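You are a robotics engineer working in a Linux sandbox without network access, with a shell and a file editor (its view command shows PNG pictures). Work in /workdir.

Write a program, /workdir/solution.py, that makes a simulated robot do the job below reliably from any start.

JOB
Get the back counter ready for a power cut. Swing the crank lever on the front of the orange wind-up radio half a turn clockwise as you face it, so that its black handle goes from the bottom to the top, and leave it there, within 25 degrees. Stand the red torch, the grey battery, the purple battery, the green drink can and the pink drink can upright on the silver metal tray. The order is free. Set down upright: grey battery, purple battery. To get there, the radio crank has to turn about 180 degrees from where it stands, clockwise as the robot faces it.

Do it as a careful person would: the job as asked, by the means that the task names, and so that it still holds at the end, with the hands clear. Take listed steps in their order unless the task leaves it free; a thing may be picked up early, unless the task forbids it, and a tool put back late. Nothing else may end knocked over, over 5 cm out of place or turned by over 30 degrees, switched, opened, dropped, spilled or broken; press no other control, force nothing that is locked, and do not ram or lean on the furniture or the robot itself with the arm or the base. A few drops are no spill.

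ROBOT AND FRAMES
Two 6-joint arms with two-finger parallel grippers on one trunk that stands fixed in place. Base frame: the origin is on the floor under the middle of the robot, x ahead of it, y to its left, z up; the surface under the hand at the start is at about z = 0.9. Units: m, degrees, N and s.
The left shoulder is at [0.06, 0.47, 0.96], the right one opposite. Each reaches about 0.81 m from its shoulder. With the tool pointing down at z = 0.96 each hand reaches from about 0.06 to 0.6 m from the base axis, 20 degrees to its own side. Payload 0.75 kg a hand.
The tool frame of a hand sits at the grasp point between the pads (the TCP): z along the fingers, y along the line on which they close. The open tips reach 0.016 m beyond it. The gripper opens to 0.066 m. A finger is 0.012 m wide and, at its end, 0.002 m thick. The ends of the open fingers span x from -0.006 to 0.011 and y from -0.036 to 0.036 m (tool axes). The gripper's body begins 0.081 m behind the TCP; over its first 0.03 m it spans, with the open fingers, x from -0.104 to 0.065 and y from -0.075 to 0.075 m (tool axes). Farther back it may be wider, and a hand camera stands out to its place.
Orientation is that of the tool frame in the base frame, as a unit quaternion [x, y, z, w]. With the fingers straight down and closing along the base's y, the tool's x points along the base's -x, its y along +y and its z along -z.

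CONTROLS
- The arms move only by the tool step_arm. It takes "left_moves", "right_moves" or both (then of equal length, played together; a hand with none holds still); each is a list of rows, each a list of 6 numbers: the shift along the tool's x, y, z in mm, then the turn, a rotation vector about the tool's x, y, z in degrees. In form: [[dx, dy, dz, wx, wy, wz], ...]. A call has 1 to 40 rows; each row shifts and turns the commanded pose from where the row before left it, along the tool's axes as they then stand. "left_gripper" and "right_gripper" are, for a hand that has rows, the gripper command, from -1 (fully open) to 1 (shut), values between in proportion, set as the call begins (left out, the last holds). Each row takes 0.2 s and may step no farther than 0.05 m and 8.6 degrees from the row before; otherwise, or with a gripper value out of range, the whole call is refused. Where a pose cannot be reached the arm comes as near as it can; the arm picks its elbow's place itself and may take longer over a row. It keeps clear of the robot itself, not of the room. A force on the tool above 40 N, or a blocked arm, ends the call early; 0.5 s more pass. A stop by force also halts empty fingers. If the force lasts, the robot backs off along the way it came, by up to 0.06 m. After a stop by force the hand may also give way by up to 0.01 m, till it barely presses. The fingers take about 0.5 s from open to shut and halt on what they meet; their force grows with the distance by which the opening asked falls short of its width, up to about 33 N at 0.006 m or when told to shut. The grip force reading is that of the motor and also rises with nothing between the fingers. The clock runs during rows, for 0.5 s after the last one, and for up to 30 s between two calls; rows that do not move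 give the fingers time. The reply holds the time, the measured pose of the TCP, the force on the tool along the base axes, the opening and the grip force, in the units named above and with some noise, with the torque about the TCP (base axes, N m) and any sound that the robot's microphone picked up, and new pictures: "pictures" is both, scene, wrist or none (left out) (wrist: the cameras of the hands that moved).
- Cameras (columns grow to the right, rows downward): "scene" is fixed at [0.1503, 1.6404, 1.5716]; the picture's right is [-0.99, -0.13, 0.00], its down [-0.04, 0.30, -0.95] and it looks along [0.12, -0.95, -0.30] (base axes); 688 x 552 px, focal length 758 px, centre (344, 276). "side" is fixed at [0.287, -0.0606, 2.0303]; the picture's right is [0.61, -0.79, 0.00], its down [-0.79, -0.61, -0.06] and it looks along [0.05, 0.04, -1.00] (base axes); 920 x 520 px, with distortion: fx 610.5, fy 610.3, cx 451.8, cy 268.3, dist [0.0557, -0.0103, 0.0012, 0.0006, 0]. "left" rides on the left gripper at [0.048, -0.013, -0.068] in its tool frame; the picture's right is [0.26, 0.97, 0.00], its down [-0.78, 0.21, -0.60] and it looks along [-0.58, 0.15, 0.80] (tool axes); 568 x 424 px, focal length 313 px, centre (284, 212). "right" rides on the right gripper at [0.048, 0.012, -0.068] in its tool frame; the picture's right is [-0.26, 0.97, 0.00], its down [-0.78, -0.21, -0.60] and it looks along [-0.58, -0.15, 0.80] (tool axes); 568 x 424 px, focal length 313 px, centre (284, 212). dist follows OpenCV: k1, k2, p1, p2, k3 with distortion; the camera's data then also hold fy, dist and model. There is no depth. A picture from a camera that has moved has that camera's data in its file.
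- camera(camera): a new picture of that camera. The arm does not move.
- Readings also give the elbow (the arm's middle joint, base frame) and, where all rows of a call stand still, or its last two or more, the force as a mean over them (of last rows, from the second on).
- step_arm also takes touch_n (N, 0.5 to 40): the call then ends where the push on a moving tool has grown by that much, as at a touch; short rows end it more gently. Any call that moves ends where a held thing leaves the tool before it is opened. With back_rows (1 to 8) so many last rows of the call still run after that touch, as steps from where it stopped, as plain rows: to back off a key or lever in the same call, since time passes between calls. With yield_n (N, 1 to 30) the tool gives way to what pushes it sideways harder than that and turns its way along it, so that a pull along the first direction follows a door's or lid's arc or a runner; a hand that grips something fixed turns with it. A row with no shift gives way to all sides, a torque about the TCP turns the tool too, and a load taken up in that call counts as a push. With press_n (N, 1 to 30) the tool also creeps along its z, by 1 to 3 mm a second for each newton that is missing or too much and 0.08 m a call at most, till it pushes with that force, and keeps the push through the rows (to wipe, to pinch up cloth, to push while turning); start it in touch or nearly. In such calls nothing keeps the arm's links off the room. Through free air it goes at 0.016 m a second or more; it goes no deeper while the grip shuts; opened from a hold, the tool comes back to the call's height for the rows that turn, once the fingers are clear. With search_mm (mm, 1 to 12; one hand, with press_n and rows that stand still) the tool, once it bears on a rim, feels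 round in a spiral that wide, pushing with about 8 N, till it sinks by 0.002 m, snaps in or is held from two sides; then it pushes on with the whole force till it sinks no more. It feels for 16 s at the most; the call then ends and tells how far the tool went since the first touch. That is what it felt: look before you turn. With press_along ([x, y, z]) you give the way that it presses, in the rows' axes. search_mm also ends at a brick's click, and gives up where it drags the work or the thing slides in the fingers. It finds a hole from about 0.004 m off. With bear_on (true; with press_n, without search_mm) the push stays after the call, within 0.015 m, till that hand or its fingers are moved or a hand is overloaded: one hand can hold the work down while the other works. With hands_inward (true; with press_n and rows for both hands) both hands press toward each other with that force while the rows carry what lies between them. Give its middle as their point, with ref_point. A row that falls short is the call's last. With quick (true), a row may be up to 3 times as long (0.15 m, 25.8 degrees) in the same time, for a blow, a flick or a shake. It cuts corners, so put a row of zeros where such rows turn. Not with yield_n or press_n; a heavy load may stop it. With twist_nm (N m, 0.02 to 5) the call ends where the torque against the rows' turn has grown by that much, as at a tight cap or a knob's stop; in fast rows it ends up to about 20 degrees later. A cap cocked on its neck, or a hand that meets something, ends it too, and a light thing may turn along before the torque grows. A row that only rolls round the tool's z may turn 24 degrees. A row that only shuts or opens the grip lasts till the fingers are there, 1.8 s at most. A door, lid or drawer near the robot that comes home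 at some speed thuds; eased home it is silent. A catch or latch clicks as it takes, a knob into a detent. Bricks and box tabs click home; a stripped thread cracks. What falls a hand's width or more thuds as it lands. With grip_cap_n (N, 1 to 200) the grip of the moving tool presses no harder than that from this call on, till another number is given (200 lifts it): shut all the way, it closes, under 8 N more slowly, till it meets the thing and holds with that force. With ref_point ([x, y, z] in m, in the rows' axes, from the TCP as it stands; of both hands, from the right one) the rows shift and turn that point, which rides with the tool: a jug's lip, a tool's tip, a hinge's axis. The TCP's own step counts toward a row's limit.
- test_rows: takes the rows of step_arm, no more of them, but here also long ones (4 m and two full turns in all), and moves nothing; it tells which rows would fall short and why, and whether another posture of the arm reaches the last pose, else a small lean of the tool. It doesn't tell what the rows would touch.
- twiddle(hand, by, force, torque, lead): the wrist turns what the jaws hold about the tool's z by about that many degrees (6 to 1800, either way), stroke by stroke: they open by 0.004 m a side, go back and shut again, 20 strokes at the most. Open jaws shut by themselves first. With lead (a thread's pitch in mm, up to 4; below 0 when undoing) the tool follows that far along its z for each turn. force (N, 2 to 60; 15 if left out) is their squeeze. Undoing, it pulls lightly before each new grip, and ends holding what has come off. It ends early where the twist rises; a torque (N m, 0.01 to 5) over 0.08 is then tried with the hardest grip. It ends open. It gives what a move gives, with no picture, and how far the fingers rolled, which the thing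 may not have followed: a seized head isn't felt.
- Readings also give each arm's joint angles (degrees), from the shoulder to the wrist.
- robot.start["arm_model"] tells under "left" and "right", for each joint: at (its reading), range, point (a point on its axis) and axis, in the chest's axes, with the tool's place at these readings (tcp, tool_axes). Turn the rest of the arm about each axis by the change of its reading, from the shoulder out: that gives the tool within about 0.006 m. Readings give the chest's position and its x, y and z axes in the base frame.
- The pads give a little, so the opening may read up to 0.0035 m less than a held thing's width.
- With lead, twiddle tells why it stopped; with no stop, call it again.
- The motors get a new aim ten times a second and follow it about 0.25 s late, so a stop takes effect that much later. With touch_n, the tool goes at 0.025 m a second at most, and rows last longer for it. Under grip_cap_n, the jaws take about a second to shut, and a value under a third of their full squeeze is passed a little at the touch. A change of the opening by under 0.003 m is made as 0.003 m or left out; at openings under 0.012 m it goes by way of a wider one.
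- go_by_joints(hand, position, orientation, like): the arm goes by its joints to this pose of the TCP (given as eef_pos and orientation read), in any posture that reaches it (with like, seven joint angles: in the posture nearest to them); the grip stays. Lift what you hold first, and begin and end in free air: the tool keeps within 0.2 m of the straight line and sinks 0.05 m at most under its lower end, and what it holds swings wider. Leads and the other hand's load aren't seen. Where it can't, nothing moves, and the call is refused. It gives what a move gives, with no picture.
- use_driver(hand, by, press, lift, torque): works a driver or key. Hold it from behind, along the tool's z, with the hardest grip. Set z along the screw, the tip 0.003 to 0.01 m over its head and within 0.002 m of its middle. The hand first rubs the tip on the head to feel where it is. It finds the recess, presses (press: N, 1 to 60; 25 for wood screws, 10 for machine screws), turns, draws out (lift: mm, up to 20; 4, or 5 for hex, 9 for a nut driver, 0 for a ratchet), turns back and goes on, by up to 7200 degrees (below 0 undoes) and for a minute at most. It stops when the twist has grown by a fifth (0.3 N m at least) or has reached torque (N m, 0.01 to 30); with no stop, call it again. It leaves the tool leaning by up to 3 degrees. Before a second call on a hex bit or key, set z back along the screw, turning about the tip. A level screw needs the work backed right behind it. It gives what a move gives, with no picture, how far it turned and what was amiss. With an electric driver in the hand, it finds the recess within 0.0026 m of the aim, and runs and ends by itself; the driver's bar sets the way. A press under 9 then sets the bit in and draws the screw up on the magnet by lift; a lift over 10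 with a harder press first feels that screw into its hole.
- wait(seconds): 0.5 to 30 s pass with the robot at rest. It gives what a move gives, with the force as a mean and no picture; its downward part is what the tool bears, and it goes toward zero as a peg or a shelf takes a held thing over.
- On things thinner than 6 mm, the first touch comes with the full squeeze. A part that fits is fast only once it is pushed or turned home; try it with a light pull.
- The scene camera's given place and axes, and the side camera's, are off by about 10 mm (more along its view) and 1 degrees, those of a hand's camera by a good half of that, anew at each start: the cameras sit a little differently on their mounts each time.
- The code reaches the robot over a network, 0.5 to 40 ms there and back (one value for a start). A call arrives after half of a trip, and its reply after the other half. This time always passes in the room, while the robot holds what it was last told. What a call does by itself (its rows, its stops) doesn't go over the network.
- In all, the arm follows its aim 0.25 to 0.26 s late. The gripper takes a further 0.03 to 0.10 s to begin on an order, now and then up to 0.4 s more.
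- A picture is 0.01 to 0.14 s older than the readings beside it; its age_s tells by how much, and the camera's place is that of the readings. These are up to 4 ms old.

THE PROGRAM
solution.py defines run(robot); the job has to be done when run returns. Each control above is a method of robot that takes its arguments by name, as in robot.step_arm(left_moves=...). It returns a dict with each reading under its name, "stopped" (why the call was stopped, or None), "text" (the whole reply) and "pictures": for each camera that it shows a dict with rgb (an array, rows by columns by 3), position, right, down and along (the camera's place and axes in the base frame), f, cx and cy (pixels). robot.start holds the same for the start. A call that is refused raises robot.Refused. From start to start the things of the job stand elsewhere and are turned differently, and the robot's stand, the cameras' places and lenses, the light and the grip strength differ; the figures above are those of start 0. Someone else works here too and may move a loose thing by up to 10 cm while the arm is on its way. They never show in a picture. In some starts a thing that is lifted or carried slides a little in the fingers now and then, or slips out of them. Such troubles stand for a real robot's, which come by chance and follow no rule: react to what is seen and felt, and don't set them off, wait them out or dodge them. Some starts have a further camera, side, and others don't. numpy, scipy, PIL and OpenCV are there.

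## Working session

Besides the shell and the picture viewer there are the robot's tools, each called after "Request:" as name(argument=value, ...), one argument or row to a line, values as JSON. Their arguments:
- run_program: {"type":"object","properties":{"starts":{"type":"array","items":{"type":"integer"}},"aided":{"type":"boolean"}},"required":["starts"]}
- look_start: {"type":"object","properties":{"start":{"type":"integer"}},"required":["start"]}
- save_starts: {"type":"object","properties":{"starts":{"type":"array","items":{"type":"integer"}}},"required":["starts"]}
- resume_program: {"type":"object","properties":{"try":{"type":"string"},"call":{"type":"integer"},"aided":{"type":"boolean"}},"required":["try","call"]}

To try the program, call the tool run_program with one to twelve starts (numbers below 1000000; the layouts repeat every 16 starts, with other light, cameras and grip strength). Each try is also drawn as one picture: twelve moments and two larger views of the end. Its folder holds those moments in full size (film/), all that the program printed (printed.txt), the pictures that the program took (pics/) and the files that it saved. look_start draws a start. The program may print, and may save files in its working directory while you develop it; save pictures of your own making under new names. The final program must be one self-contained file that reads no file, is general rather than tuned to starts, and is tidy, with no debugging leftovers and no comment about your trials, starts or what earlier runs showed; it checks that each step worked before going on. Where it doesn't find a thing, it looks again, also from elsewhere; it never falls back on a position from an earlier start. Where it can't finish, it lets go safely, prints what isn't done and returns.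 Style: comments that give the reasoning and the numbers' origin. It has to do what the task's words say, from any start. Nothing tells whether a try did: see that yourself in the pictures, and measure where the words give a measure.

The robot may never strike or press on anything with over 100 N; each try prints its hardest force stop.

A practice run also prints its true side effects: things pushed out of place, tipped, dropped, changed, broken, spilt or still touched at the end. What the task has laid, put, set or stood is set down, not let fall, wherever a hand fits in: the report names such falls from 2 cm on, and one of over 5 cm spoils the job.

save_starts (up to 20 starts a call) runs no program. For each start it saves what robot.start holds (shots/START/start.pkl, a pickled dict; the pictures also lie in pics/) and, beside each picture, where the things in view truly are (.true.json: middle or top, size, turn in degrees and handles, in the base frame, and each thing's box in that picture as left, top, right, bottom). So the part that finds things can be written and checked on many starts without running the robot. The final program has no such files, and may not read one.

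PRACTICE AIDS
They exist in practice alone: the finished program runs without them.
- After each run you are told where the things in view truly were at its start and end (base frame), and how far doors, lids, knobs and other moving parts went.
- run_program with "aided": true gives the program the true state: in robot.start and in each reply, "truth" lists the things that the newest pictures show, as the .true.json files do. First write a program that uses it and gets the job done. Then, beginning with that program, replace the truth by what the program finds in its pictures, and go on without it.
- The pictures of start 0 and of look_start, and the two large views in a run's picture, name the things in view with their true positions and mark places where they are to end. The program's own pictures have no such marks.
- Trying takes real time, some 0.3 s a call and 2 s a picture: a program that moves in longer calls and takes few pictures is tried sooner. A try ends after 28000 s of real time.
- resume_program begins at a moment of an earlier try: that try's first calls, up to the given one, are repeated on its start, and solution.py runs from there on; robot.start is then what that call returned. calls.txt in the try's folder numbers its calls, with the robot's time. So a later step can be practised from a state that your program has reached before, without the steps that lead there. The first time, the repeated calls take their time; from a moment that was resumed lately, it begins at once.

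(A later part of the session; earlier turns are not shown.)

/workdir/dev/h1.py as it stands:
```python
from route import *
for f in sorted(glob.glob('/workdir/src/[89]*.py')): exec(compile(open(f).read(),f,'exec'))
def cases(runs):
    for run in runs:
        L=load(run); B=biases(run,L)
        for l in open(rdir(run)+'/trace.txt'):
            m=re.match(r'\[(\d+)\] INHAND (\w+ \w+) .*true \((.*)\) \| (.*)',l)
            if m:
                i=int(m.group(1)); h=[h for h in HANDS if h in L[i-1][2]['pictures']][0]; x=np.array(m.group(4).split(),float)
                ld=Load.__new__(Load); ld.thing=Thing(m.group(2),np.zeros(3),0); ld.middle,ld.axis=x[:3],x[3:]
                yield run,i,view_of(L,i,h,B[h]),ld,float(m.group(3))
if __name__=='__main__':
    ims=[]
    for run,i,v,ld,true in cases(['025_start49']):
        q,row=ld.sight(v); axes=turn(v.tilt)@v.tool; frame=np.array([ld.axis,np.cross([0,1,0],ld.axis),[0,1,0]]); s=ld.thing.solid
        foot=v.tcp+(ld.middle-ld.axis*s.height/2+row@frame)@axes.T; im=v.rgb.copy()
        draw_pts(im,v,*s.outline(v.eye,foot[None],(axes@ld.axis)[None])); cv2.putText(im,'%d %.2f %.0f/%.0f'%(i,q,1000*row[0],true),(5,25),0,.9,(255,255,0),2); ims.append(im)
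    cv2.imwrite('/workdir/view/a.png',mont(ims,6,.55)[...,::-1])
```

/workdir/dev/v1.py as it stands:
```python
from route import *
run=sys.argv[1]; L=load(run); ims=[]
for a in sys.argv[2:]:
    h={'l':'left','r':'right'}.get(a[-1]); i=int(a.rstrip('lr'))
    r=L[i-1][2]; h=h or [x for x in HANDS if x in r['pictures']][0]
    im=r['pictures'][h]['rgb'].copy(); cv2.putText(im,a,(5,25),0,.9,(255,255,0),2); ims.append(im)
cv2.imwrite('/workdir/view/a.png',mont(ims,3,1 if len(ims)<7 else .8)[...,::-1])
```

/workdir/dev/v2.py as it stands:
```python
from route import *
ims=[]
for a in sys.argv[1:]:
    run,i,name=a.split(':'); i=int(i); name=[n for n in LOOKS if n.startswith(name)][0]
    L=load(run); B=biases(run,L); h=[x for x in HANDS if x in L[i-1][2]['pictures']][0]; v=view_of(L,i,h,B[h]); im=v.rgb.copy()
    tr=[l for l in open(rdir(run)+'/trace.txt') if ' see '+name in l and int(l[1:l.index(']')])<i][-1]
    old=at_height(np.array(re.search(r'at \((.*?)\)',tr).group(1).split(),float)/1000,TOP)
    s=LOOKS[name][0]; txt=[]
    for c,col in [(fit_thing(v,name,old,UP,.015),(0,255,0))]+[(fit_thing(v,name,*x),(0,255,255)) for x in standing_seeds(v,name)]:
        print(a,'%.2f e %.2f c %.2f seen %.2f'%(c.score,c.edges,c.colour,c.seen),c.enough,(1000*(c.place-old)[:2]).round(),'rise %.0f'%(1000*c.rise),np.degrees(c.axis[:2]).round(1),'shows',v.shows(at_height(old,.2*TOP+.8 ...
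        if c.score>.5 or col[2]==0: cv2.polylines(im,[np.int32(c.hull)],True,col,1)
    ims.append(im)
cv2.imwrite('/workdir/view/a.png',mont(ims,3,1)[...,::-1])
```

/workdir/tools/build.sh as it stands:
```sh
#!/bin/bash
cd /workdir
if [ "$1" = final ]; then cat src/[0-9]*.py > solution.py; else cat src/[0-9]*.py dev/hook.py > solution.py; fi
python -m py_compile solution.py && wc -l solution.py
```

```bash
cd /workdir && for s in 55 52 58 59 60 61; do echo == $s; grep -nE "STOPPED|SETBACK|PLAN|contact|hover check" runs/028_start$s/trace.txt | cut -c1-200; done; cd dev; sed -i 's/02\[1-9\]\*/028*/' e10.py; python e10.py
```

```text
== 55
34:[13] PLAN ['crankl 1.45', 'pink cl 0.16', 'green l 0.12', 'purpler 0.32', 'red tol 0.24', 'grey br 0.49'] None None
39:[16] PLAN ['crankl 1.36', 'red tol 0.12', 'purpler 0.29', 'grey br 0.42', 'pink cl 0.14', 'green l 0.36'] None None
117:[84] PLAN ['red tol 0.12', 'purpler 0.29', 'grey br 0.42', 'pink cl 0.14', 'green l 0.36'] [  0.353  -0.103   1.035 -62.953  55.      0.   ] [  0.518   0.097   1.035 -24.16   55.      0.   ]
122:[86] PLAN ['red tol 0.11', 'pink cl 0.12', 'green l 0.36', 'purpler 0.36', 'grey br 0.27'] [  0.351  -0.11    1.035 -63.315  55.      0.   ] [  0.52    0.065   1.035 -26.336  55.      0.   ]
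130:[91] hover check 0.66 seen 0.31 (-1.2 -0.6)
159:[112] contact (-0.0)
166:[117] PLAN ['purpler 0.38', 'grey br 0.27', 'pink cl 0.14', 'green l 0.26'] [ 0.555 -0.135  0.94  79.079 45.     0.   ] [ 0.59  -0.025  0.94  39.993 45.     0.   ]
171:[120] PLAN ['purpler 0.39', 'grey br 0.27', 'pink cl 0.14', 'green l 0.26'] [ 0.551 -0.132  0.94  79.515 45.     0.   ] [ 0.59  -0.025  0.94  39.993 45.     0.   ]
179:[125] hover check 1.10 seen 0.65 (-0.0 -0.9)
205:[143] contact (1.2)
212:[148] PLAN ['grey br 0.27', 'pink cl 0.14', 'green l 0.26'] [ 0.438 -0.273  0.94  -2.429 35.     0.   ] [ 0.491 -0.03   0.94  45.576 35.     0.   ]
216:[150] PLAN ['grey br 0.27', 'pink cl 0.14', 'green l 0.26'] [ 0.44  -0.273  0.94  -2.598 35.     0.   ] [ 0.491 -0.03   0.94  45.576 35.     0.   ]
223:[155] hover check 1.21 seen 0.79 (1.8 -1.3)
248:[172] contact (8.8)
257:[177] PLAN ['pink cl 0.15', 'green l 0.26'] [ 0.55   0.428  0.995 25.121 45.     0.   ] [  0.581   0.162   0.995 -45.555  45.      0.   ]
263:[180] PLAN ['pink cl 0.15', 'green l 0.26'] [ 0.554  0.427  0.995 24.969 45.     0.   ] [  0.581   0.162   0.995 -45.555  45.      0.   ]
272:[186] hover check 0.86 seen 0.45 (-1.6 -1.1)
298:[204] contact (9.1)
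307:[209] PLAN ['green l 0.25'] [ 0.573  0.524  0.995  6.011 35.     0.   ] [  0.481   0.189   0.995 -33.746  35.      0.   ]
311:[211] PLAN ['green l 0.25'] [ 0.575  0.524  0.995  5.935 35.     0.   ] [  0.481   0.189   0.995 -33.746  35.      0.   ]
318:[216] hover check 1.04 seen 0.61 (-1.5 0.2)
344:[234] contact (4.4)
== 52
33:[13] PLAN ['crankl 0.87', 'red tor 0.21', 'grey br 0.26', 'purpler 0.25', 'pink cl 0.36', 'green l 0.20'] None None
38:[16] PLAN ['crankl 0.85', 'red tor 0.21', 'grey br 0.26', 'purpler 0.25', 'pink cl 0.36', 'green l 0.20'] None None
117:[86] PLAN ['red tor 0.21', 'grey br 0.26', 'purpler 0.25', 'pink cl 0.36', 'green l 0.20'] [ 0.405 -0.135  1.035 74.157 62.     0.   ] [ 0.524  0.056  1.035 48.566 62.     0.   ]
123:[89] PLAN ['red tor 0.21', 'grey br 0.26', 'purpler 0.25', 'pink cl 0.36', 'green l 0.20'] [ 0.402 -0.136  1.035 74.289 62.     0.   ] [ 0.524  0.056  1.035 48.566 62.     0.   ]
130:[94] hover check 0.47 seen 0.25 (3.1 -1.4)
154:[110] contact (8.2)
161:[115] PLAN ['grey br 0.25', 'purpler 0.25', 'pink cl 0.36', 'green l 0.20'] [ 0.338 -0.246  0.94   8.843 45.     0.   ] [ 0.415  0.097  0.94  42.998 45.     0.   ]
167:[117] PLAN ['grey br 0.25', 'purpler 0.25', 'pink cl 0.36', 'green l 0.20'] [ 0.335 -0.246  0.94   9.207 45.     0.   ] [ 0.415  0.097  0.94  42.998 45.     0.   ]
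173:[120] PLAN ['grey br 0.24', 'purpler 0.25', 'pink cl 0.36', 'green l 0.20'] [ 0.386 -0.192  0.94  10.456 45.     0.   ] [ 0.415  0.097  0.94  42.998 45.     0.   ]
179:[122] PLAN ['grey br 0.24', 'purpler 0.25', 'pink cl 0.36', 'green l 0.20'] [ 0.386 -0.193  0.94  10.368 45.     0.   ] [ 0.415  0.097  0.94  42.998 45.     0.   ]
188:[128] hover check 1.04 seen 0.61 (1.2 -0.8)
211:[143] contact (6.9)
219:[148] PLAN ['purpler 0.25', 'green l 0.46', 'pink cl 0.09'] [ 0.519 -0.231  0.94  12.508 35.     0.   ] [ 0.433  0.006  0.94  51.887 35.     0.   ]
223:[150] PLAN ['purpler 0.25', 'green l 0.46', 'pink cl 0.09'] [ 0.515 -0.235  0.94  12.288 35.     0.   ] [ 0.433  0.006  0.94  51.887 35.     0.   ]
231:[156] hover check 1.16 seen 0.72 (-0.3 -1.9)
257:[174] contact (4.4)
266:[179] PLAN ['green l 0.46', 'pink cl 0.09'] [ 0.339  0.516  0.995 -5.617 45.     0.   ] [  0.506   0.148   0.995 -50.897  45.      0.   ]
272:[182] PLAN ['green l 0.46', 'pink cl 0.09'] [ 0.347  0.521  0.995 -4.966 45.     0.   ] [  0.506   0.148   0.995 -50.897  45.      0.   ]
281:[189] hover check 0.95 seen 0.50 (-2.1 0.1)
306:[206] contact (4.5)
314:[211] PLAN ['pink cl 0.09'] [ 0.436  0.466  0.995 -0.575 35.     0.   ] [  0.422   0.226   0.995 -33.902  35.      0.   ]
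318:[213] PLAN ['pink cl 0.09'] [ 0.437  0.467  0.995 -0.483 35.     0.   ] [  0.422   0.226   0.995 -33.902  35.      0.   ]
325:[218] hover check 1.00 seen 0.62 (-1.2 0.8)
349:[234] contact (4.4)
== 58
32:[13] PLAN ['crankl 1.00', 'red tor 0.20', 'grey br 0.19', 'purpler 1.65', 'pink cl 0.14', 'green l 0.58'] None None
37:[16] PLAN ['crankl 0.99', 'red tor 0.20', 'grey br 0.19', 'purpler 1.65', 'pink cl 0.14', 'green l 0.58'] None None
118:[88] PLAN ['red tor 0.20', 'grey br 0.19', 'purpler 1.65', 'pink cl 0.14', 'green l 0.58'] [ 0.407 -0.339  1.035 20.673 45.     0.   ] [ 0.493 -0.04   1.035 44.767 45.     0.   ]
125:[91] PLAN ['red tor 0.12', 'grey br 0.21', 'purpler 2.33', 'pink cl 0.21', 'green l 0.51'] [ 0.408 -0.341  1.035 20.424 45.     0.   ] [ 0.462 -0.03   1.035 47.571 45.     0.   ]
134:[97] hover check 0.81 seen 0.43 (0.4 -1.2)
158:[113] contact (4.2)
166:[118] PLAN ['pink cl 0.31', 'green l 0.26', 'grey br 0.24', 'purpler 2.94'] [ 0.455  0.283  0.995 19.609 45.     0.   ] [  0.571   0.099   0.995 -20.951  45.      0.   ]
171:[121] PLAN ['pink cl 0.29', 'green l 0.26', 'grey br 0.24', 'purpler 2.94'] [  0.458   0.281   0.995 -10.375  45.      0.   ] [  0.571   0.099   0.995 -20.951  45.      0.   ]
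180:[128] hover check 0.72 seen 0.47 (0.3 -1.3)
206:[146] contact (3.6)
213:[151] PLAN ['grey br 0.24', 'purpler 2.94', 'green l 0.24'] [ 0.326 -0.343  0.94  10.456 35.     0.   ] [ 0.403 -0.11   0.94  31.411 35.     0.   ]
219:[154] PLAN ['grey br 0.20', 'purpler 2.91', 'green l 0.24'] [ 0.328 -0.343  0.94  10.265 35.     0.   ] [ 0.434 -0.12   0.94  58.103 35.     0.   ]
228:[160] hover check 1.13 seen 0.76 (1.5 -0.6)
251:[175] contact (7.5)
259:[180] PLAN ['purpler 3.21', 'green l 0.24'] [  0.482  -0.378   0.94  -32.75   62.      0.   ] [ 0.556 -0.06   0.94  84.576 62.     0.   ]
263:[182] PLAN ['purpler 2.94', 'green l 0.24'] [  0.481  -0.377   0.94  -32.601  62.      0.   ] [ 0.556 -0.06   0.94  84.576 62.     0.   ]
271:[188] hover check 0.87 seen 0.54 (1.2 -1.1)
294:[204] contact (15.8)
301:[209] PLAN ['green l 0.24'] [  0.314   0.369   0.995 -21.656  45.      0.   ] [  0.467   0.099   0.995 -27.345  45.      0.   ]
306:[212] PLAN ['green l 0.24'] [  0.317   0.369   0.995 -21.513  45.      0.   ] [  0.467   0.099   0.995 -27.345  45.      0.   ]
315:[218] hover check 0.83 seen 0.50 (0.2 -0.4)
339:[234] contact (5.3)
== 59
34:[13] PLAN ['crankr 7.09', 'green l 0.43', 'pink cl 0.09', 'red tor 0.25', 'purpler 0.23', 'grey br 0.29'] None None
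38:[15] PLAN ['crankr 4.61', 'green l 0.43', 'pink cl 0.09', 'red tor 0.25', 'purpler 0.23', 'grey br 0.29'] None None
124:[91] PLAN ['green l 0.43', 'pink cl 0.09', 'red tor 0.25', 'purpler 0.23', 'grey br 0.29'] [  0.358   0.355   0.995 -36.142  55.      0.   ] [  0.565   0.032   0.995 -40.928  55.      0.   ]
130:[94] PLAN ['green l 0.43', 'pink cl 0.09', 'red tor 0.25', 'purpler 0.23', 'grey br 0.29'] [  0.364   0.351   0.995 -36.33   55.      0.   ] [  0.565   0.032   0.995 -40.928  55.      0.   ]
138:[99] hover check 0.67 seen 0.36 (-2.3 2.4)
163:[117] contact (2.1)
171:[122] PLAN ['pink cl 0.08', 'red tor 0.26', 'purpler 0.22', 'grey br 0.29'] [  0.4     0.238   0.995 -49.245  45.      0.   ] [  0.442   0.015   0.995 -50.042  45.      0.   ]
176:[124] PLAN ['pink cl 0.08', 'red tor 0.26', 'purpler 0.22', 'grey br 0.29'] [  0.396   0.243   0.995 -49.088  45.      0.   ] [  0.442   0.015   0.995 -50.042  45.      0.   ]
184:[130] hover check 0.75 seen 0.45 (1.3 -0.8)
209:[147] contact (4.0)
219:[152] PLAN ['red tor 0.30', 'purpler 0.22', 'grey br 0.24'] [ 0.482 -0.34   1.035 17.066 45.     0.   ] [ 0.353 -0.031  1.035 41.261 45.     0.   ]
226:[155] PLAN ['red tor 0.26', 'purpler 0.22', 'grey br 0.24'] [ 0.475 -0.337  1.035 17.765 45.     0.   ] [ 0.353 -0.031  1.035 41.261 45.     0.   ]
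235:[160] hover check 0.87 seen 0.44 (1.3 -0.9)
259:[176] contact (3.4)
266:[181] PLAN ['purpler 0.22', 'grey br 0.24'] [ 0.549 -0.263  0.94  -7.051 45.     0.   ] [ 0.579 -0.066  0.94  52.882 45.     0.   ]
271:[183] PLAN ['purpler 0.22', 'grey br 0.24'] [ 0.548 -0.264  0.94  -7.084 45.     0.   ] [ 0.579 -0.066  0.94  52.882 45.     0.   ]
279:[189] hover check 1.16 seen 0.67 (1.0 -0.2)
304:[206] contact (6.5)
312:[211] PLAN ['grey br 0.24'] [ 0.503 -0.423  0.94  -8.889 35.     0.   ] [ 0.486 -0.079  0.94  72.528 35.     0.   ]
316:[213] PLAN ['grey br 0.24'] [ 0.504 -0.423  0.94  -8.989 35.     0.   ] [ 0.486 -0.079  0.94  72.528 35.     0.   ]
323:[218] hover check 1.01 seen 0.79 (0.9 -0.7)
347:[234] contact (7.8)
== 60
33:[13] PLAN ['crankl 1.03', 'purpler 0.38', 'red tor 0.33', 'grey br 0.40', 'pink cl 0.18', 'green l 0.23'] None None
38:[16] PLAN ['crankl 0.67', 'purpler 0.38', 'red tor 0.33', 'grey br 0.40', 'pink cl 0.18', 'green l 0.23'] None None
121:[90] PLAN ['purpler 0.38', 'red tor 0.33', 'grey br 0.40', 'pink cl 0.18', 'green l 0.23'] [ 0.635 -0.176  0.94  42.065 55.     0.   ] [ 0.377  0.167  0.94  63.542 55.     0.   ]
126:[93] PLAN ['purpler 0.42', 'red tor 0.33', 'grey br 0.40', 'pink cl 0.18', 'green l 0.23'] [ 0.627 -0.188  0.94  41.461 55.     0.   ] [ 0.377  0.167  0.94  63.542 55.     0.   ]
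134:[99] hover check 1.20 seen 0.65 (-0.1 -2.4)
160:[117] contact (2.4)
169:[122] PLAN ['pink cl 0.21', 'green l 0.15', 'red tor 0.35', 'grey br 0.39'] [ 0.459  0.421  0.995 22.966 35.     0.   ] [  0.564   0.177   0.995 -30.166  35.      0.   ]
174:[125] PLAN ['pink cl 0.20', 'green l 0.15', 'red tor 0.35', 'grey br 0.39'] [ 0.462  0.416  0.995 22.382 35.     0.   ] [  0.564   0.177   0.995 -30.166  35.      0.   ]
181:[130] hover check 0.87 seen 0.59 (0.5 -1.4)
207:[148] contact (0.7)
214:[153] PLAN ['green l 0.12', 'red tor 0.35', 'grey br 0.39'] [ 0.319  0.425  0.995 -9.952 35.     0.   ] [  0.469   0.205   0.995 -32.964  35.      0.   ]
219:[155] PLAN ['green l 0.12', 'red tor 0.35', 'grey br 0.39'] [  0.321   0.423   0.995 -10.137  35.      0.   ] [  0.469   0.205   0.995 -32.964  35.      0.   ]
226:[160] hover check 0.96 seen 0.60 (0.3 -0.5)
251:[177] contact (3.7)
258:[182] PLAN ['red tor 0.35', 'grey br 0.39'] [ 0.365 -0.203  1.035 71.242 62.     0.   ] [ 0.443  0.104  1.035 71.309 62.     0.   ]
264:[185] PLAN ['red tor 0.35', 'grey br 0.39'] [ 0.362 -0.206  1.035 71.187 62.     0.   ] [ 0.443  0.104  1.035 71.309 62.     0.   ]
273:[191] hover check 0.73 seen 0.36 (2.2 -0.5)
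298:[208] contact (2.2)
306:[213] PLAN ['grey br 0.38'] [ 0.308 -0.299  0.94  19.562 35.     0.   ] [ 0.349  0.099  0.94  63.063 35.     0.   ]
310:[215] PLAN ['grey br 0.38'] [ 0.309 -0.299  0.94  19.437 35.     0.   ] [ 0.349  0.099  0.94  63.063 35.     0.   ]
318:[221] hover check 1.14 seen 0.83 (-0.0 -1.0)
343:[238] contact (4.1)
== 61
34:[13] PLAN ['crankl 2.52', 'red tor 0.31', 'purpler 0.35', 'grey br 0.29', 'pink cl 0.12', 'green l 0.18'] None None
39:[16] PLAN ['crankl 2.41', 'red tor 0.31', 'purpler 0.35', 'grey br 0.29', 'pink cl 0.12', 'green l 0.18'] None None
63:[38] STOPPED in row 2 (left hand): the force on the tool passed its limit at 40 N (the readings are from after the 
67:[42] STOPPED in row 2 (left hand): the force on the tool passed its limit at 40 N (the readings are from after the 
70:[45] STOPPED in row 3 (left hand): the force on the tool passed its limit at 40 N (the readings are from after the 
85:[58] STOPPED in row 2 (left hand): the force on the tool passed its limit at 40 N (the readings are from after the 
129:[96] PLAN ['red tor 0.31', 'purpler 0.35', 'grey br 0.29', 'pink cl 0.12', 'green l 0.18'] [ 0.518 -0.182  1.035 62.157 62.     0.   ] [ 0.352  0.149  1.035 49.714 62.     0.   ]
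135:[99] PLAN ['red tor 0.30', 'purpler 0.33', 'grey br 0.29', 'pink cl 0.12', 'green l 0.18'] [ 0.513 -0.187  1.035 61.992 62.     0.   ] [ 0.352  0.149  1.035 49.714 62.     0.   ]
139:[102] SETBACK the red torch doesn't show where it was
144:[104] PLAN ['red tor 0.30', 'purpler 0.33', 'grey br 0.29', 'pink cl 0.12', 'green l 0.18'] [ 0.513 -0.19   1.035  1.734 62.     0.   ] [ 0.352  0.149  1.035 49.714 62.     0.   ]
149:[106] PLAN ['red tor 0.30', 'purpler 0.32', 'grey br 0.29', 'pink cl 0.12', 'green l 0.18'] [ 0.513 -0.19   1.035  1.746 62.     0.   ] [ 0.352  0.149  1.035 49.714 62.     0.   ]
159:[112] hover check 0.53 seen 0.30 (-0.7 -2.8)
185:[131] contact (2.0)
194:[136] PLAN ['purpler 0.32', 'grey br 0.28', 'pink cl 0.12', 'green l 0.18'] [ 0.6   -0.133  0.94  17.016 45.     0.   ] [ 0.472  0.084  0.94  53.345 45.     0.   ]
199:[138] PLAN ['purpler 0.32', 'grey br 0.28', 'pink cl 0.12', 'green l 0.18'] [ 0.592 -0.14   0.94   1.843 45.     0.   ] [ 0.472  0.084  0.94  53.345 45.     0.   ]
207:[144] hover check 1.14 seen 0.65 (-0.1 -1.7)
233:[162] contact (-1.4)
240:[167] PLAN ['pink cl 0.12', 'grey br 0.28', 'green l 0.18'] [ 0.409  0.414  0.995 20.969 45.     0.   ] [  0.581   0.155   0.995 -31.183  45.      0.   ]
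246:[170] PLAN ['pink cl 0.12', 'grey br 0.28', 'green l 0.18'] [ 0.417  0.412  0.995 20.796 45.     0.   ] [  0.581   0.155   0.995 -31.183  45.      0.   ]
254:[176] hover check 0.92 seen 0.45 (0.2 -0.2)
278:[192] contact (6.7)
285:[197] PLAN ['grey br 0.28', 'green l 0.18'] [ 0.555 -0.264  0.94  22.587 35.     0.   ] [ 0.383  0.055  0.94  58.346 35.     0.   ]
290:[200] PLAN ['grey br 0.28', 'green l 0.18'] [ 0.553 -0.266  0.94  22.501 35.     0.   ] [ 0.383  0.055  0.94  58.346 35.     0.   ]
298:[206] hover check 1.07 seen 0.74 (1.0 -0.3)
322:[222] contact (5.0)
332:[227] PLAN ['green l 0.18'] [ 0.361  0.55   0.995 -0.13  45.     0.   ] [  0.471   0.188   0.995 -79.467  45.      0.   ]
337:[230] PLAN ['green l 0.18'] [ 0.364  0.55   0.995 -0.174 45.     0.   ] [  0.471   0.188   0.995 -79.467  45.      0.   ]
344:[235] hover check 1.04 seen 0.46 (-2.1 0.2)
367:[250] contact (7.2)
028_start52 120 hover/look             grey b true  sc 1.20 seen 0.65 rng 0.20 sin 0.37 jump along 66 across 34 err 8 
028_start59 239 let_go/look            green  FALSE sc 0.94 seen 1.00 rng 0.31 sin 0.22 jump along 2 across 0 err 39 
028_start61 136 let_go/look            green  FALSE sc 0.92 seen 0.83 rng 0.59 sin 0.22 jump along 2 across 3 err 34 
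```

View /workdir/runs/028_start61/film.png

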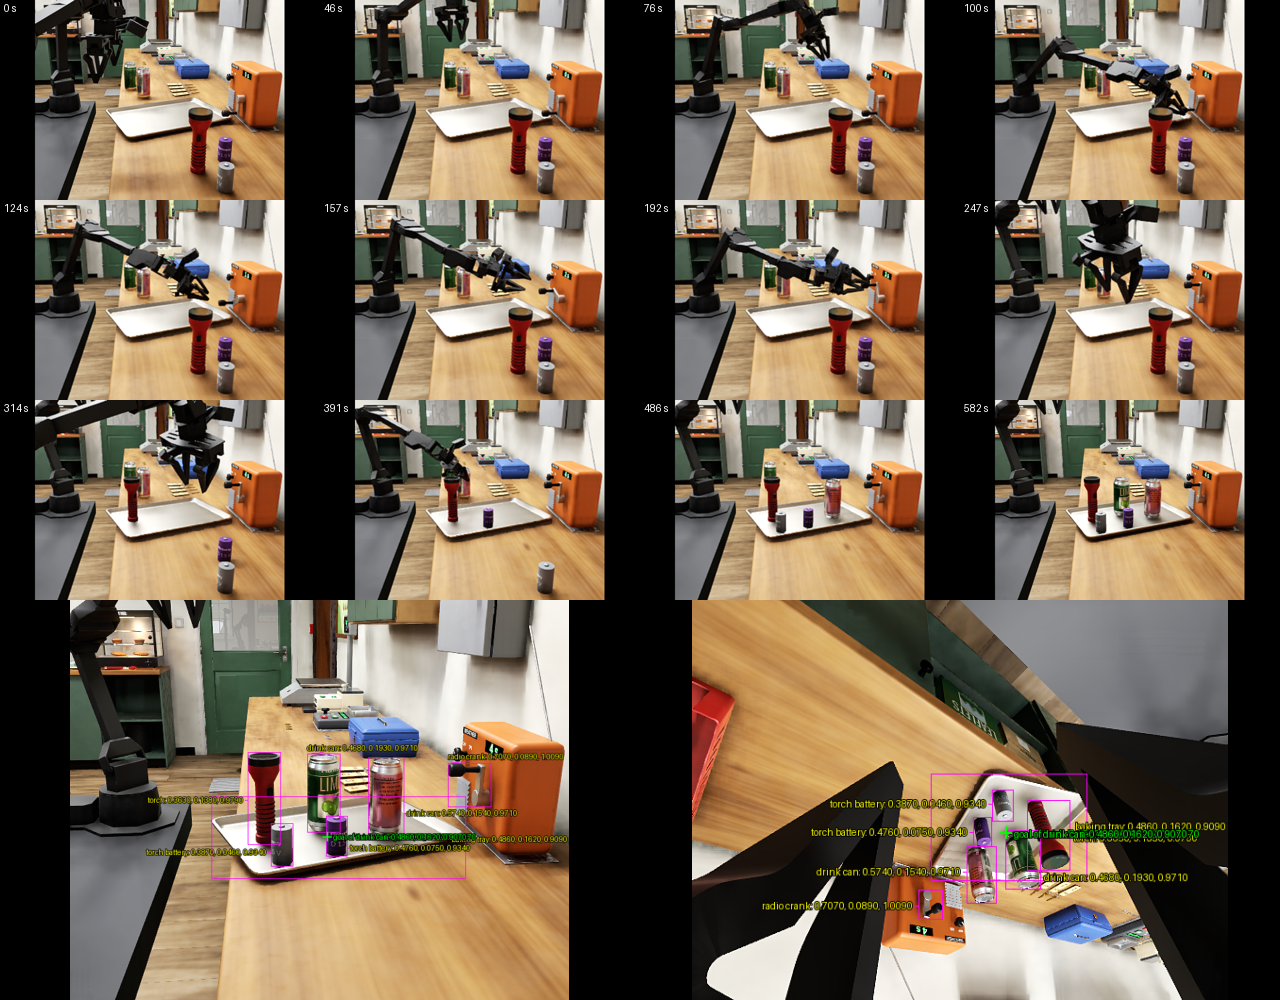

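```bash
cd /workdir && sed -n 48,92p runs/028_start61/trace.txt | cut -c1-210; sed -n 130,160p runs/028_start61/trace.txt | cut -c1-210; echo; sed -n 263,300p runs/028_start58/trace.txt | cut -c1-200
```

```text
[23]    l settle/shift t86 (650 105 957.2) lag (-3.3 -2.1 -1.2) r0.5 F -21,15,-2 w52.2 g0 off (-2.4 -2.7 -3.2)
[24]    l take_handle/shift t88 (677 97 937.9) lag (-2.3 -1.0 -0.3) r0.6 F -26,17,-3 w52.2 g0 off (-1.7 -1.5 -2.5)
[25]    l take_handle/fingers t92 (678 97 937.7) lag (-2.2 -0.9 -0.5) r0.6 F -8,6,3 w24.1 g6
[26]    l swing_crank/wind t93 (677 99 937.5) lag (-2.6 -9.5 -5.8) r1.0 F 23,-19,2 w24.4 g8 ang -1 push 2 [-19.  54.   2.] q [50. 51.]
[27]    l swing_crank/wind t94 (676 100 936.3) lag (-4.9 -13.0 -8.0) r1.4 F 28,-24,-0 w24.4 g8 ang 1 push 4 [-19.  54.   3.] q [49. 52.]
[28]    l swing_crank/wind t95 (675 105 935.5) lag (-6.8 -12.9 -12.7) r1.4 F -2,-1,0 w24.1 g8 ang 3 push 6 [-18.  53.   4.] q [49. 51.]
[29]    l swing_crank/wind t96 (675 107 935.6) lag (-6.8 -15.5 -18.5) r2.2 F 14,-15,0 w24.1 g8 ang 8 push 6 [-16.  53.   8.] q [49. 51.]
[30]    l swing_crank/wind t97 (675 109 936.1) lag (-8.5 -18.7 -21.2) r2.3 F 16,-18,-1 w24.1 g7 ang 10 push 8 [-15.  53.  10.] q [49. 51.]
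[31]    l swing_crank/wind t98 (675 112 936.5) lag (-10.3 -20.6 -23.7) r2.7 F 24,-23,0 w24.1 g7 ang 12 push 10 [-14.  53.  11.] q [49. 51.]
[32]    l swing_crank/wind t99 (675 116 937.2) lag (-11.2 -21.7 -28.4) r2.7 F 14,-17,0 w24.1 g6 ang 16 push 11 [-12.  52.  13.] q [49. 51.]
[33]    l swing_crank/wind t100 (675 120 938.5) lag (-12.3 -22.0 -33.3) r3.3 F 6,-12,-2 w24.1 g9 ang 20 push 13 [-11.  52.  16.] q [49. 51.]
[34]    l swing_crank/wind t101 (675 123 940.2) lag (-12.2 -22.5 -38.6) r3.9 F 14,-19,-8 w24.1 g10 ang 24 push 14 [-9. 53. 19.] q [49. 51.]
[35]    l swing_crank/wind t102 (675 125 940.8) lag (-12.7 -24.1 -44.7) r4.1 F 22,-26,-8 w24.1 g10 ang 28 push 15 [-8. 53. 22.] q [49. 51.]
[36]    l swing_crank/wind t103 (675 128 942.6) lag (-14.0 -24.3 -49.9) r4.8 F 7,-16,-13 w24.1 g10 ang 30 push 17 [-7. 53. 23.] q [49. 51.]
[37]    l swing_crank/wind t104 (675 131 944.3) lag (-13.6 -24.2 -56.0) r5.5 F 5,-14,-16 w23.7 g12 ang 34 push 18 [-5. 53. 26.] q [49. 51.]
[38] STOPPED in row 2 (left hand): the force on the tool passed its limit at 40 N (the readings are from after the 
[39]    l swing_crank/wind t105 (675 131 945.6) lag (0.0 -0.1 0.1) r0.0 F -5,3,5 w23.7 g12 ang 38 push 19 [-4. 54. 28.] q [48. 51.]
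[40]    l swing_crank/wind t107 (676 133 946.4) lag (-15.0 -27.4 -67.9) r6.4 F 1,-11,-16 w23.7 g12 ang 39 push 21 [-4. 54. 29.] q [49. 51.]
[41]    l swing_crank/wind t108 (676 134 947.3) lag (-15.0 -28.1 -76.0) r7.0 F 17,-24,-15 w23.7 g16 ang 41 push 23 [-3. 54. 31.] q [49. 51.]
[42] STOPPED in row 2 (left hand): the force on the tool passed its limit at 40 N (the readings are from after the 
[43]    l swing_crank/wind t110 (676 134 948.2) lag (-0.1 0.0 0.0) r0.0 F -3,2,7 w23.3 g15 ang 43 push 25 [-3. 54. 32.] q [48. 51.]
[44]    l swing_crank/wind t112 (678 140 954.8) lag (-14.6 -29.0 -82.0) r8.1 F 12,-23,-17 w22.6 g16 ang 43 push 27 [-2. 54. 32.] q [49. 50.]
[45] STOPPED in row 3 (left hand): the force on the tool passed its limit at 40 N (the readings are from after the 
[46]    l leave_handle/relax t113 (678 140 955.3) lag (-0.1 0.0 0.1) r0.0 F -3,2,6 w22.2 g15
[47]    l leave_handle/fingers t116 (678 140 954.6) lag (-0.1 -0.1 -0.6) r0.2 F -4,3,-2 w52.2 g0
[48]    l swing_crank/leave_handle t118 (630 142 977.7) lag (1.9 -1.1 -33.9) r2.8 F 21,-15,-2 w52.2 g0 off (0.4 0.1 -22.4)
[49]    l swing_crank/travel t122 (611 147 976.7) lag (0.1 -2.2 -31.2) r3.0 F 18,-16,-2 w52.2 g0 off (-1.5 -1.0 -20.1)
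[50]    l swing_crank/look t122 (611 147 976.7) lag (0.1 -2.2 -31.2) r3.0 F 18,-16,-1 w52.2 g0
[50] radio 0.62 58 (742.0 96.5 985.0) handle (676.3 139.6 958.4) 58.0 (3.3 7.6 -0.6) tilt [-0.4  0.7 -0.5] bias [ 0.6 -0.   1.1]
[51]    l swing_crank/take_handle t124 (619 148 990.3) lag (-3.8 0.5 -12.4) r1.3 F -16,12,-0 w52.2 g0 off (-3.1 -0.1 -9.1)
[52]    l take_handle/look t125 (619 148 990.3) lag (-3.8 0.5 -12.4) r1.3 F -16,12,-1 w52.2 g0
[52] radio 0.60 58 (742.0 96.2 985.0) handle (676.6 139.1 958.3) 58.0 (3.6 7.1 -0.7) tilt [-0.6  1.  -0.2] bias [ 0.5 -0.1  1.2]
[53]    l swing_crank/take_handle t128 (642 146 969.8) lag (-2.9 2.0 -12.0) r1.3 F -18,12,1 w52.2 g0 off (-2.0 1.4 -8.6)
[54]    l settle/shift t128 (644 144 978.2) lag (-1.9 0.3 -14.4) r1.5 F -16,13,-2 w52.2 g0 off (-1.2 -0.2 -7.1)
[55]    l take_handle/shift t131 (672 142 958.4) lag (-2.8 2.2 -12.5) r1.2 F -20,14,1 w52.2 g0 off (-2.0 1.7 -9.1)
[56]    l take_handle/fingers t135 (674 141 959.1) lag (-1.2 1.4 -11.8) r1.2 F -20,14,0 w22.9 g10
[57]    l swing_crank/wind t137 (675 143 963.8) lag (-10.2 -21.0 -87.5) r8.0 F -1,-9,-19 w22.9 g16 ang 58 push 25 [-6. 60. 17.] q [43. 61.]
[58] STOPPED in row 2 (left hand): the force on the tool passed its limit at 40 N (the readings are from after the 
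[59]    l swing_crank/wind t139 (678 144 973.2) lag (0.0 0.0 0.0) r0.0 F -4,2,7 w22.9 g17 ang 64 push 25 [-5. 63. 24.] q [43. 61.]
[60]    l swing_crank/wind t141 (678 145 983.3) lag (-4.5 -11.3 -90.0) r8.0 F 9,-11,-22 w22.9 g16 ang 75 push 24 [-2. 66. 36.] q [43. 61.]
[61]    l swing_crank/wind t142 (678 141 1002.7) lag (0.4 -4.9 -78.7) r7.3 F 0,1,-19 w22.6 g16 ang 88 push 23 [ 1. 70. 49.] q [43. 60.]
[62]    l leave_handle/relax t144 (677 141 1003.8) lag (-0.4 -0.5 -9.6) r0.7 F -7,8,2 w22.6 g16
[63]    l leave_handle/fingers t145 (677 141 1003.3) lag (-0.6 -0.6 -10.1) r0.6 F 2,0,2 w51.4 g0
[64]    l swing_crank/leave_handle t147 (623 139 1018.1) lag (4.1 -3.0 -31.8) r2.7 F 20,-15,-2 w51.4 g0 off (1.7 -0.9 -15.6)
[65]    l swing_crank/travel t152 (608 152 1028.4) lag (0.1 -2.7 -37.5) r3.7 F -2,0,-8 w51.4 g0 off (-1.5 -1.5 -16.6)
[97]    l park/travel t218 (218 352 1270.8) lag (0.5 -0.6 -2.7) r0.7 F -6,4,-20 w52.2 g0 off (-2.1 1.4 0.8)
[98]    r preview/travel t224 (414 -248 1118.9) lag (-3.7 -3.4 1.1) r1.0 F -13,-6,-9 w65.9 g0 off (-1.7 -2.2 -1.1)
[99]    r preview/look t224 (414 -248 1118.9) lag (-3.7 -3.4 1.1) r1.0 F -12,-6,-10 w65.9 g0
[99] see red torch 1.10 seen 1.00 rng 0.27 at (513.3 -186.9) err (0.4 4.2) tilt 0 axis [-0.6  0.2] bias [3.8 0.4 2.4]
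[99] see grey battery 1.09 seen 1.00 rng 0.32 at (556.2 -263.9) err (4.7 8.2) tilt 0 axis [-0.6  0.7] bias [3.8 0.4 2.4]
[99] PLAN ['red tor 0.30', 'purpler 0.33', 'grey br 0.29', 'pink cl 0.12', 'green l 0.18'] [ 0.513 -0.187  1.035 61.992 62.     0.   ] [ 0.352  0.149  1.035 49.714 62.     0.   ]
[100]    r move_thing/fingers t228 (414 -248 1118.9) lag (-3.7 -3.4 1.1) r1.0 F -11,-7,-10 w65.9 g0
[101]    r hover/travel t232 (465 -277 1080.4) lag (-1.3 -2.1 5.5) r1.0 F 0,2,4 w65.9 g0 off (-1.2 -2.1 -0.6)
[102]    r hover/look t233 (465 -277 1080.4) lag (-1.3 -2.1 5.5) r1.0 F 1,2,5 w65.9 g0
[102] SETBACK the red torch doesn't show where it was
[103]    r look_for/travel t238 (411 -252 1130.8) lag (-2.0 -3.3 2.5) r0.6 F -11,-8,-10 w65.9 g0 off (-0.1 -2.1 0.8)
[104]    r look_for/look t239 (411 -252 1130.8) lag (-2.0 -3.3 2.5) r0.6 F -11,-7,-10 w65.9 g0
[104] see red torch 1.09 seen 1.00 rng 0.28 at (513.2 -189.8) err (2.2 3.2) tilt 0 axis [-0.2  0.1] bias [3.8 0.4 2.5]
[104] see grey battery 1.11 seen 1.00 rng 0.33 at (556.3 -265.7) err (6.5 4.5) tilt 0 axis [ 0. -0.] bias [3.8 0.4 2.5]
[104] PLAN ['red tor 0.30', 'purpler 0.33', 'grey br 0.29', 'pink cl 0.12', 'green l 0.18'] [ 0.513 -0.19   1.035  1.734 62.     0.   ] [ 0.352  0.149  1.035 49.714 62.     0.   ]
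[105]    r preview/travel t243 (411 -254 1119.9) lag (2.8 1.3 -5.6) r1.1 F 10,7,6 w65.9 g0 off (-0.4 -0.7 -0.1)
[106]    r preview/look t244 (411 -254 1119.9) lag (2.8 1.3 -5.6) r1.1 F 10,7,5 w65.9 g0
[106] see red torch 1.10 seen 1.00 rng 0.27 at (513.1 -189.7) err (2.0 3.4) tilt 0 axis [-0.1  0.1] bias [3.8 0.4 2.5]
[106] see grey battery 1.04 seen 1.00 rng 0.32 at (555.6 -266.6) err (5.0 4.6) tilt 0 axis [-0.2  0.1] bias [3.8 0.4 2.5]
[106] PLAN ['red tor 0.30', 'purpler 0.32', 'grey br 0.29', 'pink cl 0.12', 'green l 0.18'] [ 0.513 -0.19   1.035  1.746 62.     0.   ] [ 0.352  0.149  1.035 49.714 62.     0.   ]
[107]    r move_thing/fingers t247 (411 -254 1119.9) lag (2.8 1.3 -5.6) r1.1 F 10,7,4 w65.9 g0
[108]    r hover/travel t251 (412 -195 1082.3) lag (-1.2 -2.1 7.5) r1.5 F 2,-0,4 w65.9 g0 off (-1.1 -2.0 1.3)
[109]    r hover/look t252 (412 -195 1082.3) lag (-1.2 -2.1 7.5) r1.5 F 2,0,5 w65.9 g0
[109] see red torch 1.09 seen 0.60 rng 0.21 at (510.9 -183.8) err (-2.6 15.8) tilt 0 axis [-0.8 -0.4] bias [4.2 0.4 1.6]
[109] see grey battery 1.16 seen 0.69 rng 0.28 at (553.8 -262.3) err (1.7 14.4) tilt 0 axis [-2.3 -0.7] bias [4.2 0.4 1.6]
[109] see purple battery 0.82 seen 0.44 rng 0.31 at (599.6 -132.6) err (7.3 20.2) tilt 0 axis [-0.8 -0.3] bias [4.2 0.4 1.6]
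[110]    r move_thing/hover t256 (507 -180 1085.3) lag (-3.7 -4.3 -0.2) r0.9 F -12,-9,-3 w65.9 g0 off (-2.2 -2.7 -3.1)
[111]    r settle/shift t257 (509 -177 1086.8) lag (-3.5 -3.9 1.4) r0.8 F -10,-11,-3 w65.9 g0 off (-2.0 -2.3 -1.6)
[112]    r hover/look t258 (509 -177 1086.8) lag (-3.5 -3.8 1.4) r0.8 F -10,-10,-4 w65.9 g0
[112] hover check 0.53 seen 0.30 (-0.7 -2.8)
[113]    r move_thing/pick t260 (509 -178 1046.8) lag (-1.3 -2.9 7.0) r1.2 F 2,1,8 w65.9 g0 off (-1.5 -3.1 -0.6)

[182] PLAN ['purpler 2.94', 'green l 0.24'] [  0.481  -0.377   0.94  -32.601  62.      0.   ] [ 0.556 -0.06   0.94  84.576 62.     0.   ]
[183]    r move_thing/fingers t404 (363 -405 1117.1) lag (-4.6 -1.4 -1.0) r0.8 F -10,-3,-9 w54.0 g0
[184]    r hover/travel t409 (442 -351 989.2) lag (-0.1 2.7 5.0) r1.2 F -0,0,6 w54.0 g0 off (-1.0 1.9 -0.3)
[185]    r hover/look t410 (442 -351 989.2) lag (-0.1 2.7 5.0) r1.2 F -1,-0,5 w54.0 g0
[185] see purple battery 1.21 seen 0.63 rng 0.14 at (478.6 -382.7) err (-2.8 -9.4) tilt 0 axis [0.1 1.4] bias [-2.1  0.5 -0.6]
[186]    r move_thing/hover t413 (473 -388 980.3) lag (-4.5 0.2 1.6) r0.7 F -11,-5,1 w54.0 g0 off (-3.1 1.2 -0.6)
[187]    r settle/shift t414 (476 -388 980.1) lag (-4.3 0.5 1.4) r0.7 F -10,-5,1 w54.0 g0 off (-2.8 1.4 -0.8)
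[188]    r hover/look t415 (476 -388 980.1) lag (-4.2 0.5 1.4) r0.7 F -9,-4,0 w54.0 g0
[188] hover check 0.87 seen 0.54 (1.2 -1.1)
[189]    r move_thing/pick t417 (477 -390 936.6) lag (0.1 0.8 5.7) r1.6 F 0,2,6 w54.0 g0 off (-1.6 -0.3 0.2)
[190]    r pick/fingers t420 (476 -390 934.6) lag (-0.7 1.1 3.7) r1.3 F -4,-3,3 w31.4 g20
[191]    r __init__/look t421 (476 -390 934.6) lag (-0.7 1.1 3.7) r1.3 F -4,-3,3 w31.4 g19
[191] picked roll 1.4 floor (894.6) droop 0.23
[192]    r rise/shift t423 (478 -389 966.9) lag (-2.5 0.2 -15.2) r2.2 F 2,-0,-12 w31.4 g19 off (-1.0 0.8 -4.5)
[193]    r lift/look t423 (478 -389 966.9) lag (-2.5 0.2 -15.2) r2.2 F 2,-0,-12 w31.4 g19
[193] in hand (956.2) true (963.0) tilt 0
[194]    r bring/carry t429 (509 -268 982.1) lag (-2.9 -2.4 -0.3) r0.8 F -12,-8,-1 w31.4 g19 off (-1.0 -1.1 -0.6)
[195]    r lift/look t430 (509 -268 982.1) lag (-2.9 -2.4 -0.3) r0.8 F -12,-9,-1 w31.4 g19
[195] in hand (971.6) true (977.0) tilt 12
[197]    r bring/carry t445 (556 -61 968.3) lag (-1.3 -1.7 -0.9) r0.6 F -21,-10,-1 w31.4 g19 off (-0.1 -0.9 -1.4)
[198]    r carry/look t445 (556 -61 968.3) lag (-1.3 -1.7 -0.9) r0.6 F -21,-10,-2 w31.4 g19
[198] in hand (957.6) true (952.0) tilt 4
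[199]    l tray_has_moved/look t446 (195 326 1272.1) lag (-2.2 5.4 2.6) r0.9 F -3,5,-17 w65.9 g0
[199] box tray 0.46 [ 0.509 -0.001  1.298] (3.4 9.2) 1.4
[199] box tray 0.51 [0.509 0.    1.309] (2.6 10.4) 2.0
[199] carried at (33.7)
[200]    r set_down/shift t448 (556 -60 952.8) lag (0.8 0.0 3.6) r0.1 F 0,-1,4 w31.4 g19 off (0.1 -0.1 -1.2)
[201]    r set_down/shift t449 (556 -60 951.5) lag (0.7 0.0 6.3) r0.3 F 3,0,6 w31.4 g20 off (0.0 -0.1 1.5)
[202]    r set_down/shift t450 (557 -59 951.4) lag (1.1 0.6 10.2) r0.8 F 2,0,6 w31.4 g19 off (0.4 0.4 5.4)
[203]    r set_down/shift t450 (557 -59 951.2) lag (1.6 1.2 14.0) r1.2 F 3,0,9 w31.4 g19 off (0.8 1.0 9.2)
[204]    r set_down/shift t451 (558 -58 950.8) lag (2.1 1.7 17.6) r1.5 F 3,-1,11 w31.4 g19 off (1.3 1.5 12.8)
[204] contact (15.8)
[205]    r let_go/fingers t454 (558 -58 951.0) lag (2.1 1.8 17.8) r1.5 F 2,1,0 w54.4 g0
[206]    r rise/shift t456 (557 -59 967.1) lag (0.5 0.4 -28.3) r2.7 F 0,1,-9 w54.4 g0 off (0.8 0.6 -14.9)
[207]    r rise/shift t457 (558 -59 995.0) lag (1.3 0.8 -28.2) r2.6 F 1,1,-8 w54.4 g0 off (1.1 0.7 -14.8)
[208]    r move_thing/let_go t459 (554 -101 996.3) lag (2.5 2.3 -20.2) r2.0 F 22,10,-2 w54.4 g0 off (0.8 1.6 -11.6)
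[209]    r let_go/look t460 (554 -101 996.3) lag (2.5 2.3 -20.2) r2.0 F 24,10,-2 w54.4 g0
[209] see purple battery 1.21 seen 0.74 rng 0.14 at (557.4 -58.0) err (4.8 -3.0) tilt 0 axis [-0.  -0.5] bias [-2.1  0.5 -0.5]
```

```bash
cd /workdir/dev && export OMP_NUM_THREADS=1 OPENBLAS_NUM_THREADS=1 && python v2.py 028_start61:102:red
```

```text
028_start61:102:red 0.89 e 0.64 c 0.50 seen 0.43 True [-13.   2.] rise -9 [-0.6 -0.5] shows True
```

```bash
cd /workdir/dev && export OMP_NUM_THREADS=1 OPENBLAS_NUM_THREADS=1 && cp ../view/a.png ../view/b.png && python v1.py 028_start58 191r 193r 195r 198r; cat h3.py | head -50
```

```text
from h1 import *
import io,contextlib
C=list(cases(['025_start49','025_start50']))
for g in range(0,len(C),6):
    G=C[g:g+6]; txt=[]
    for a,b in ((0,1),(0,2),(0,3),(0,4),(4,5),(0,5),(5,2)):
        ld=copy(G[0][3]); m0=ld.middle; ld.marks=ld.skin(G[a][2])
        with contextlib.redirect_stdout(io.StringIO()): ld.sight(G[b][2])
        txt.append('%2.0f/%3.0f'%(1000*np.linalg.norm(ld.middle-m0),G[a][4]-G[b][4]))
    print(ld.thing.name[:7],' | '.join(txt))
```

View /workdir/view/a.png

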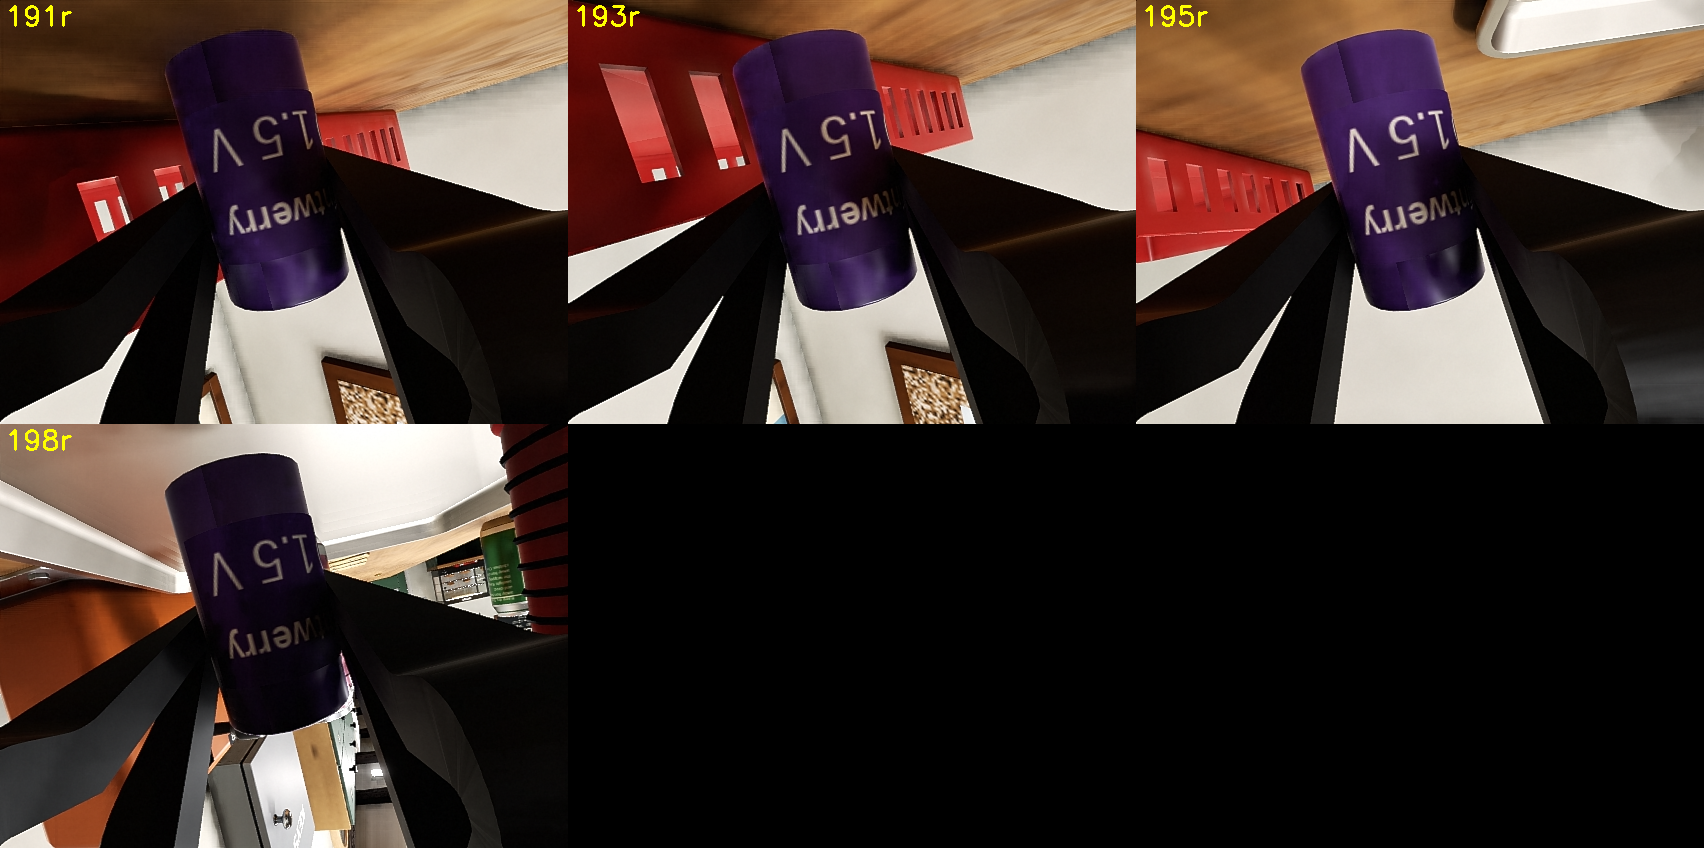

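View /workdir/view/b.png

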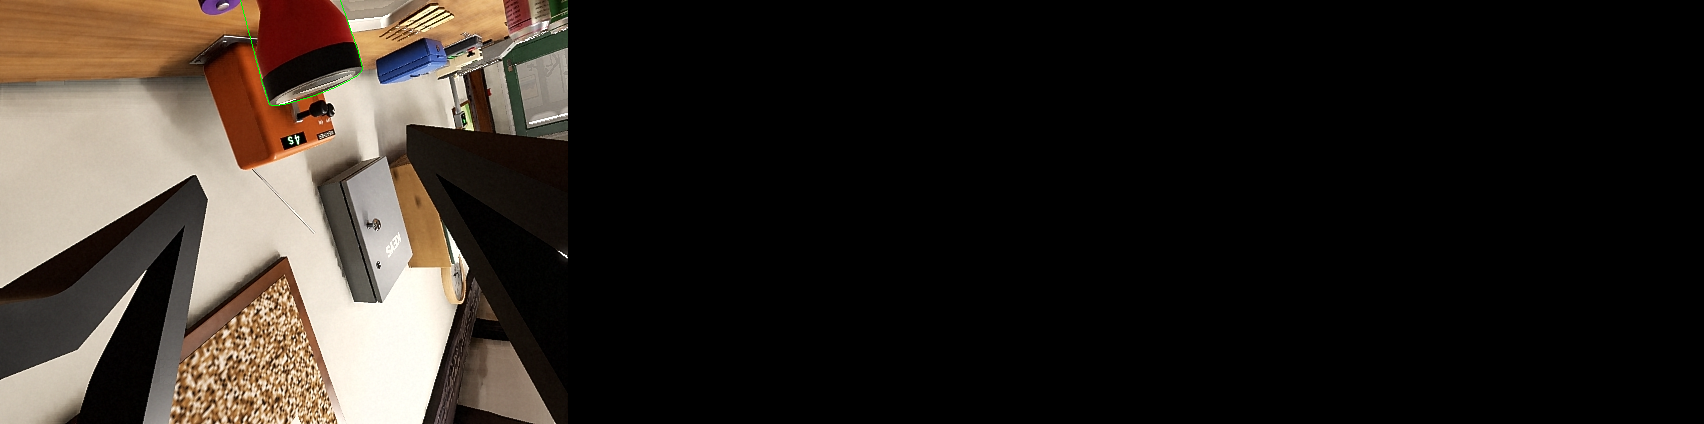

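```bash
cd /workdir && rm -rf src_v7 && cp -r src src_v7 && tools/build.sh final && awk 'length>120' solution.py | head; grep -nE "truth|pickle|dbg|open\(|trial|start [0-9]" solution.py; python -m pyflakes solution.py 2>&1 | head
```

```text
1922 solution.py
python3.13: No module named pyflakes
```

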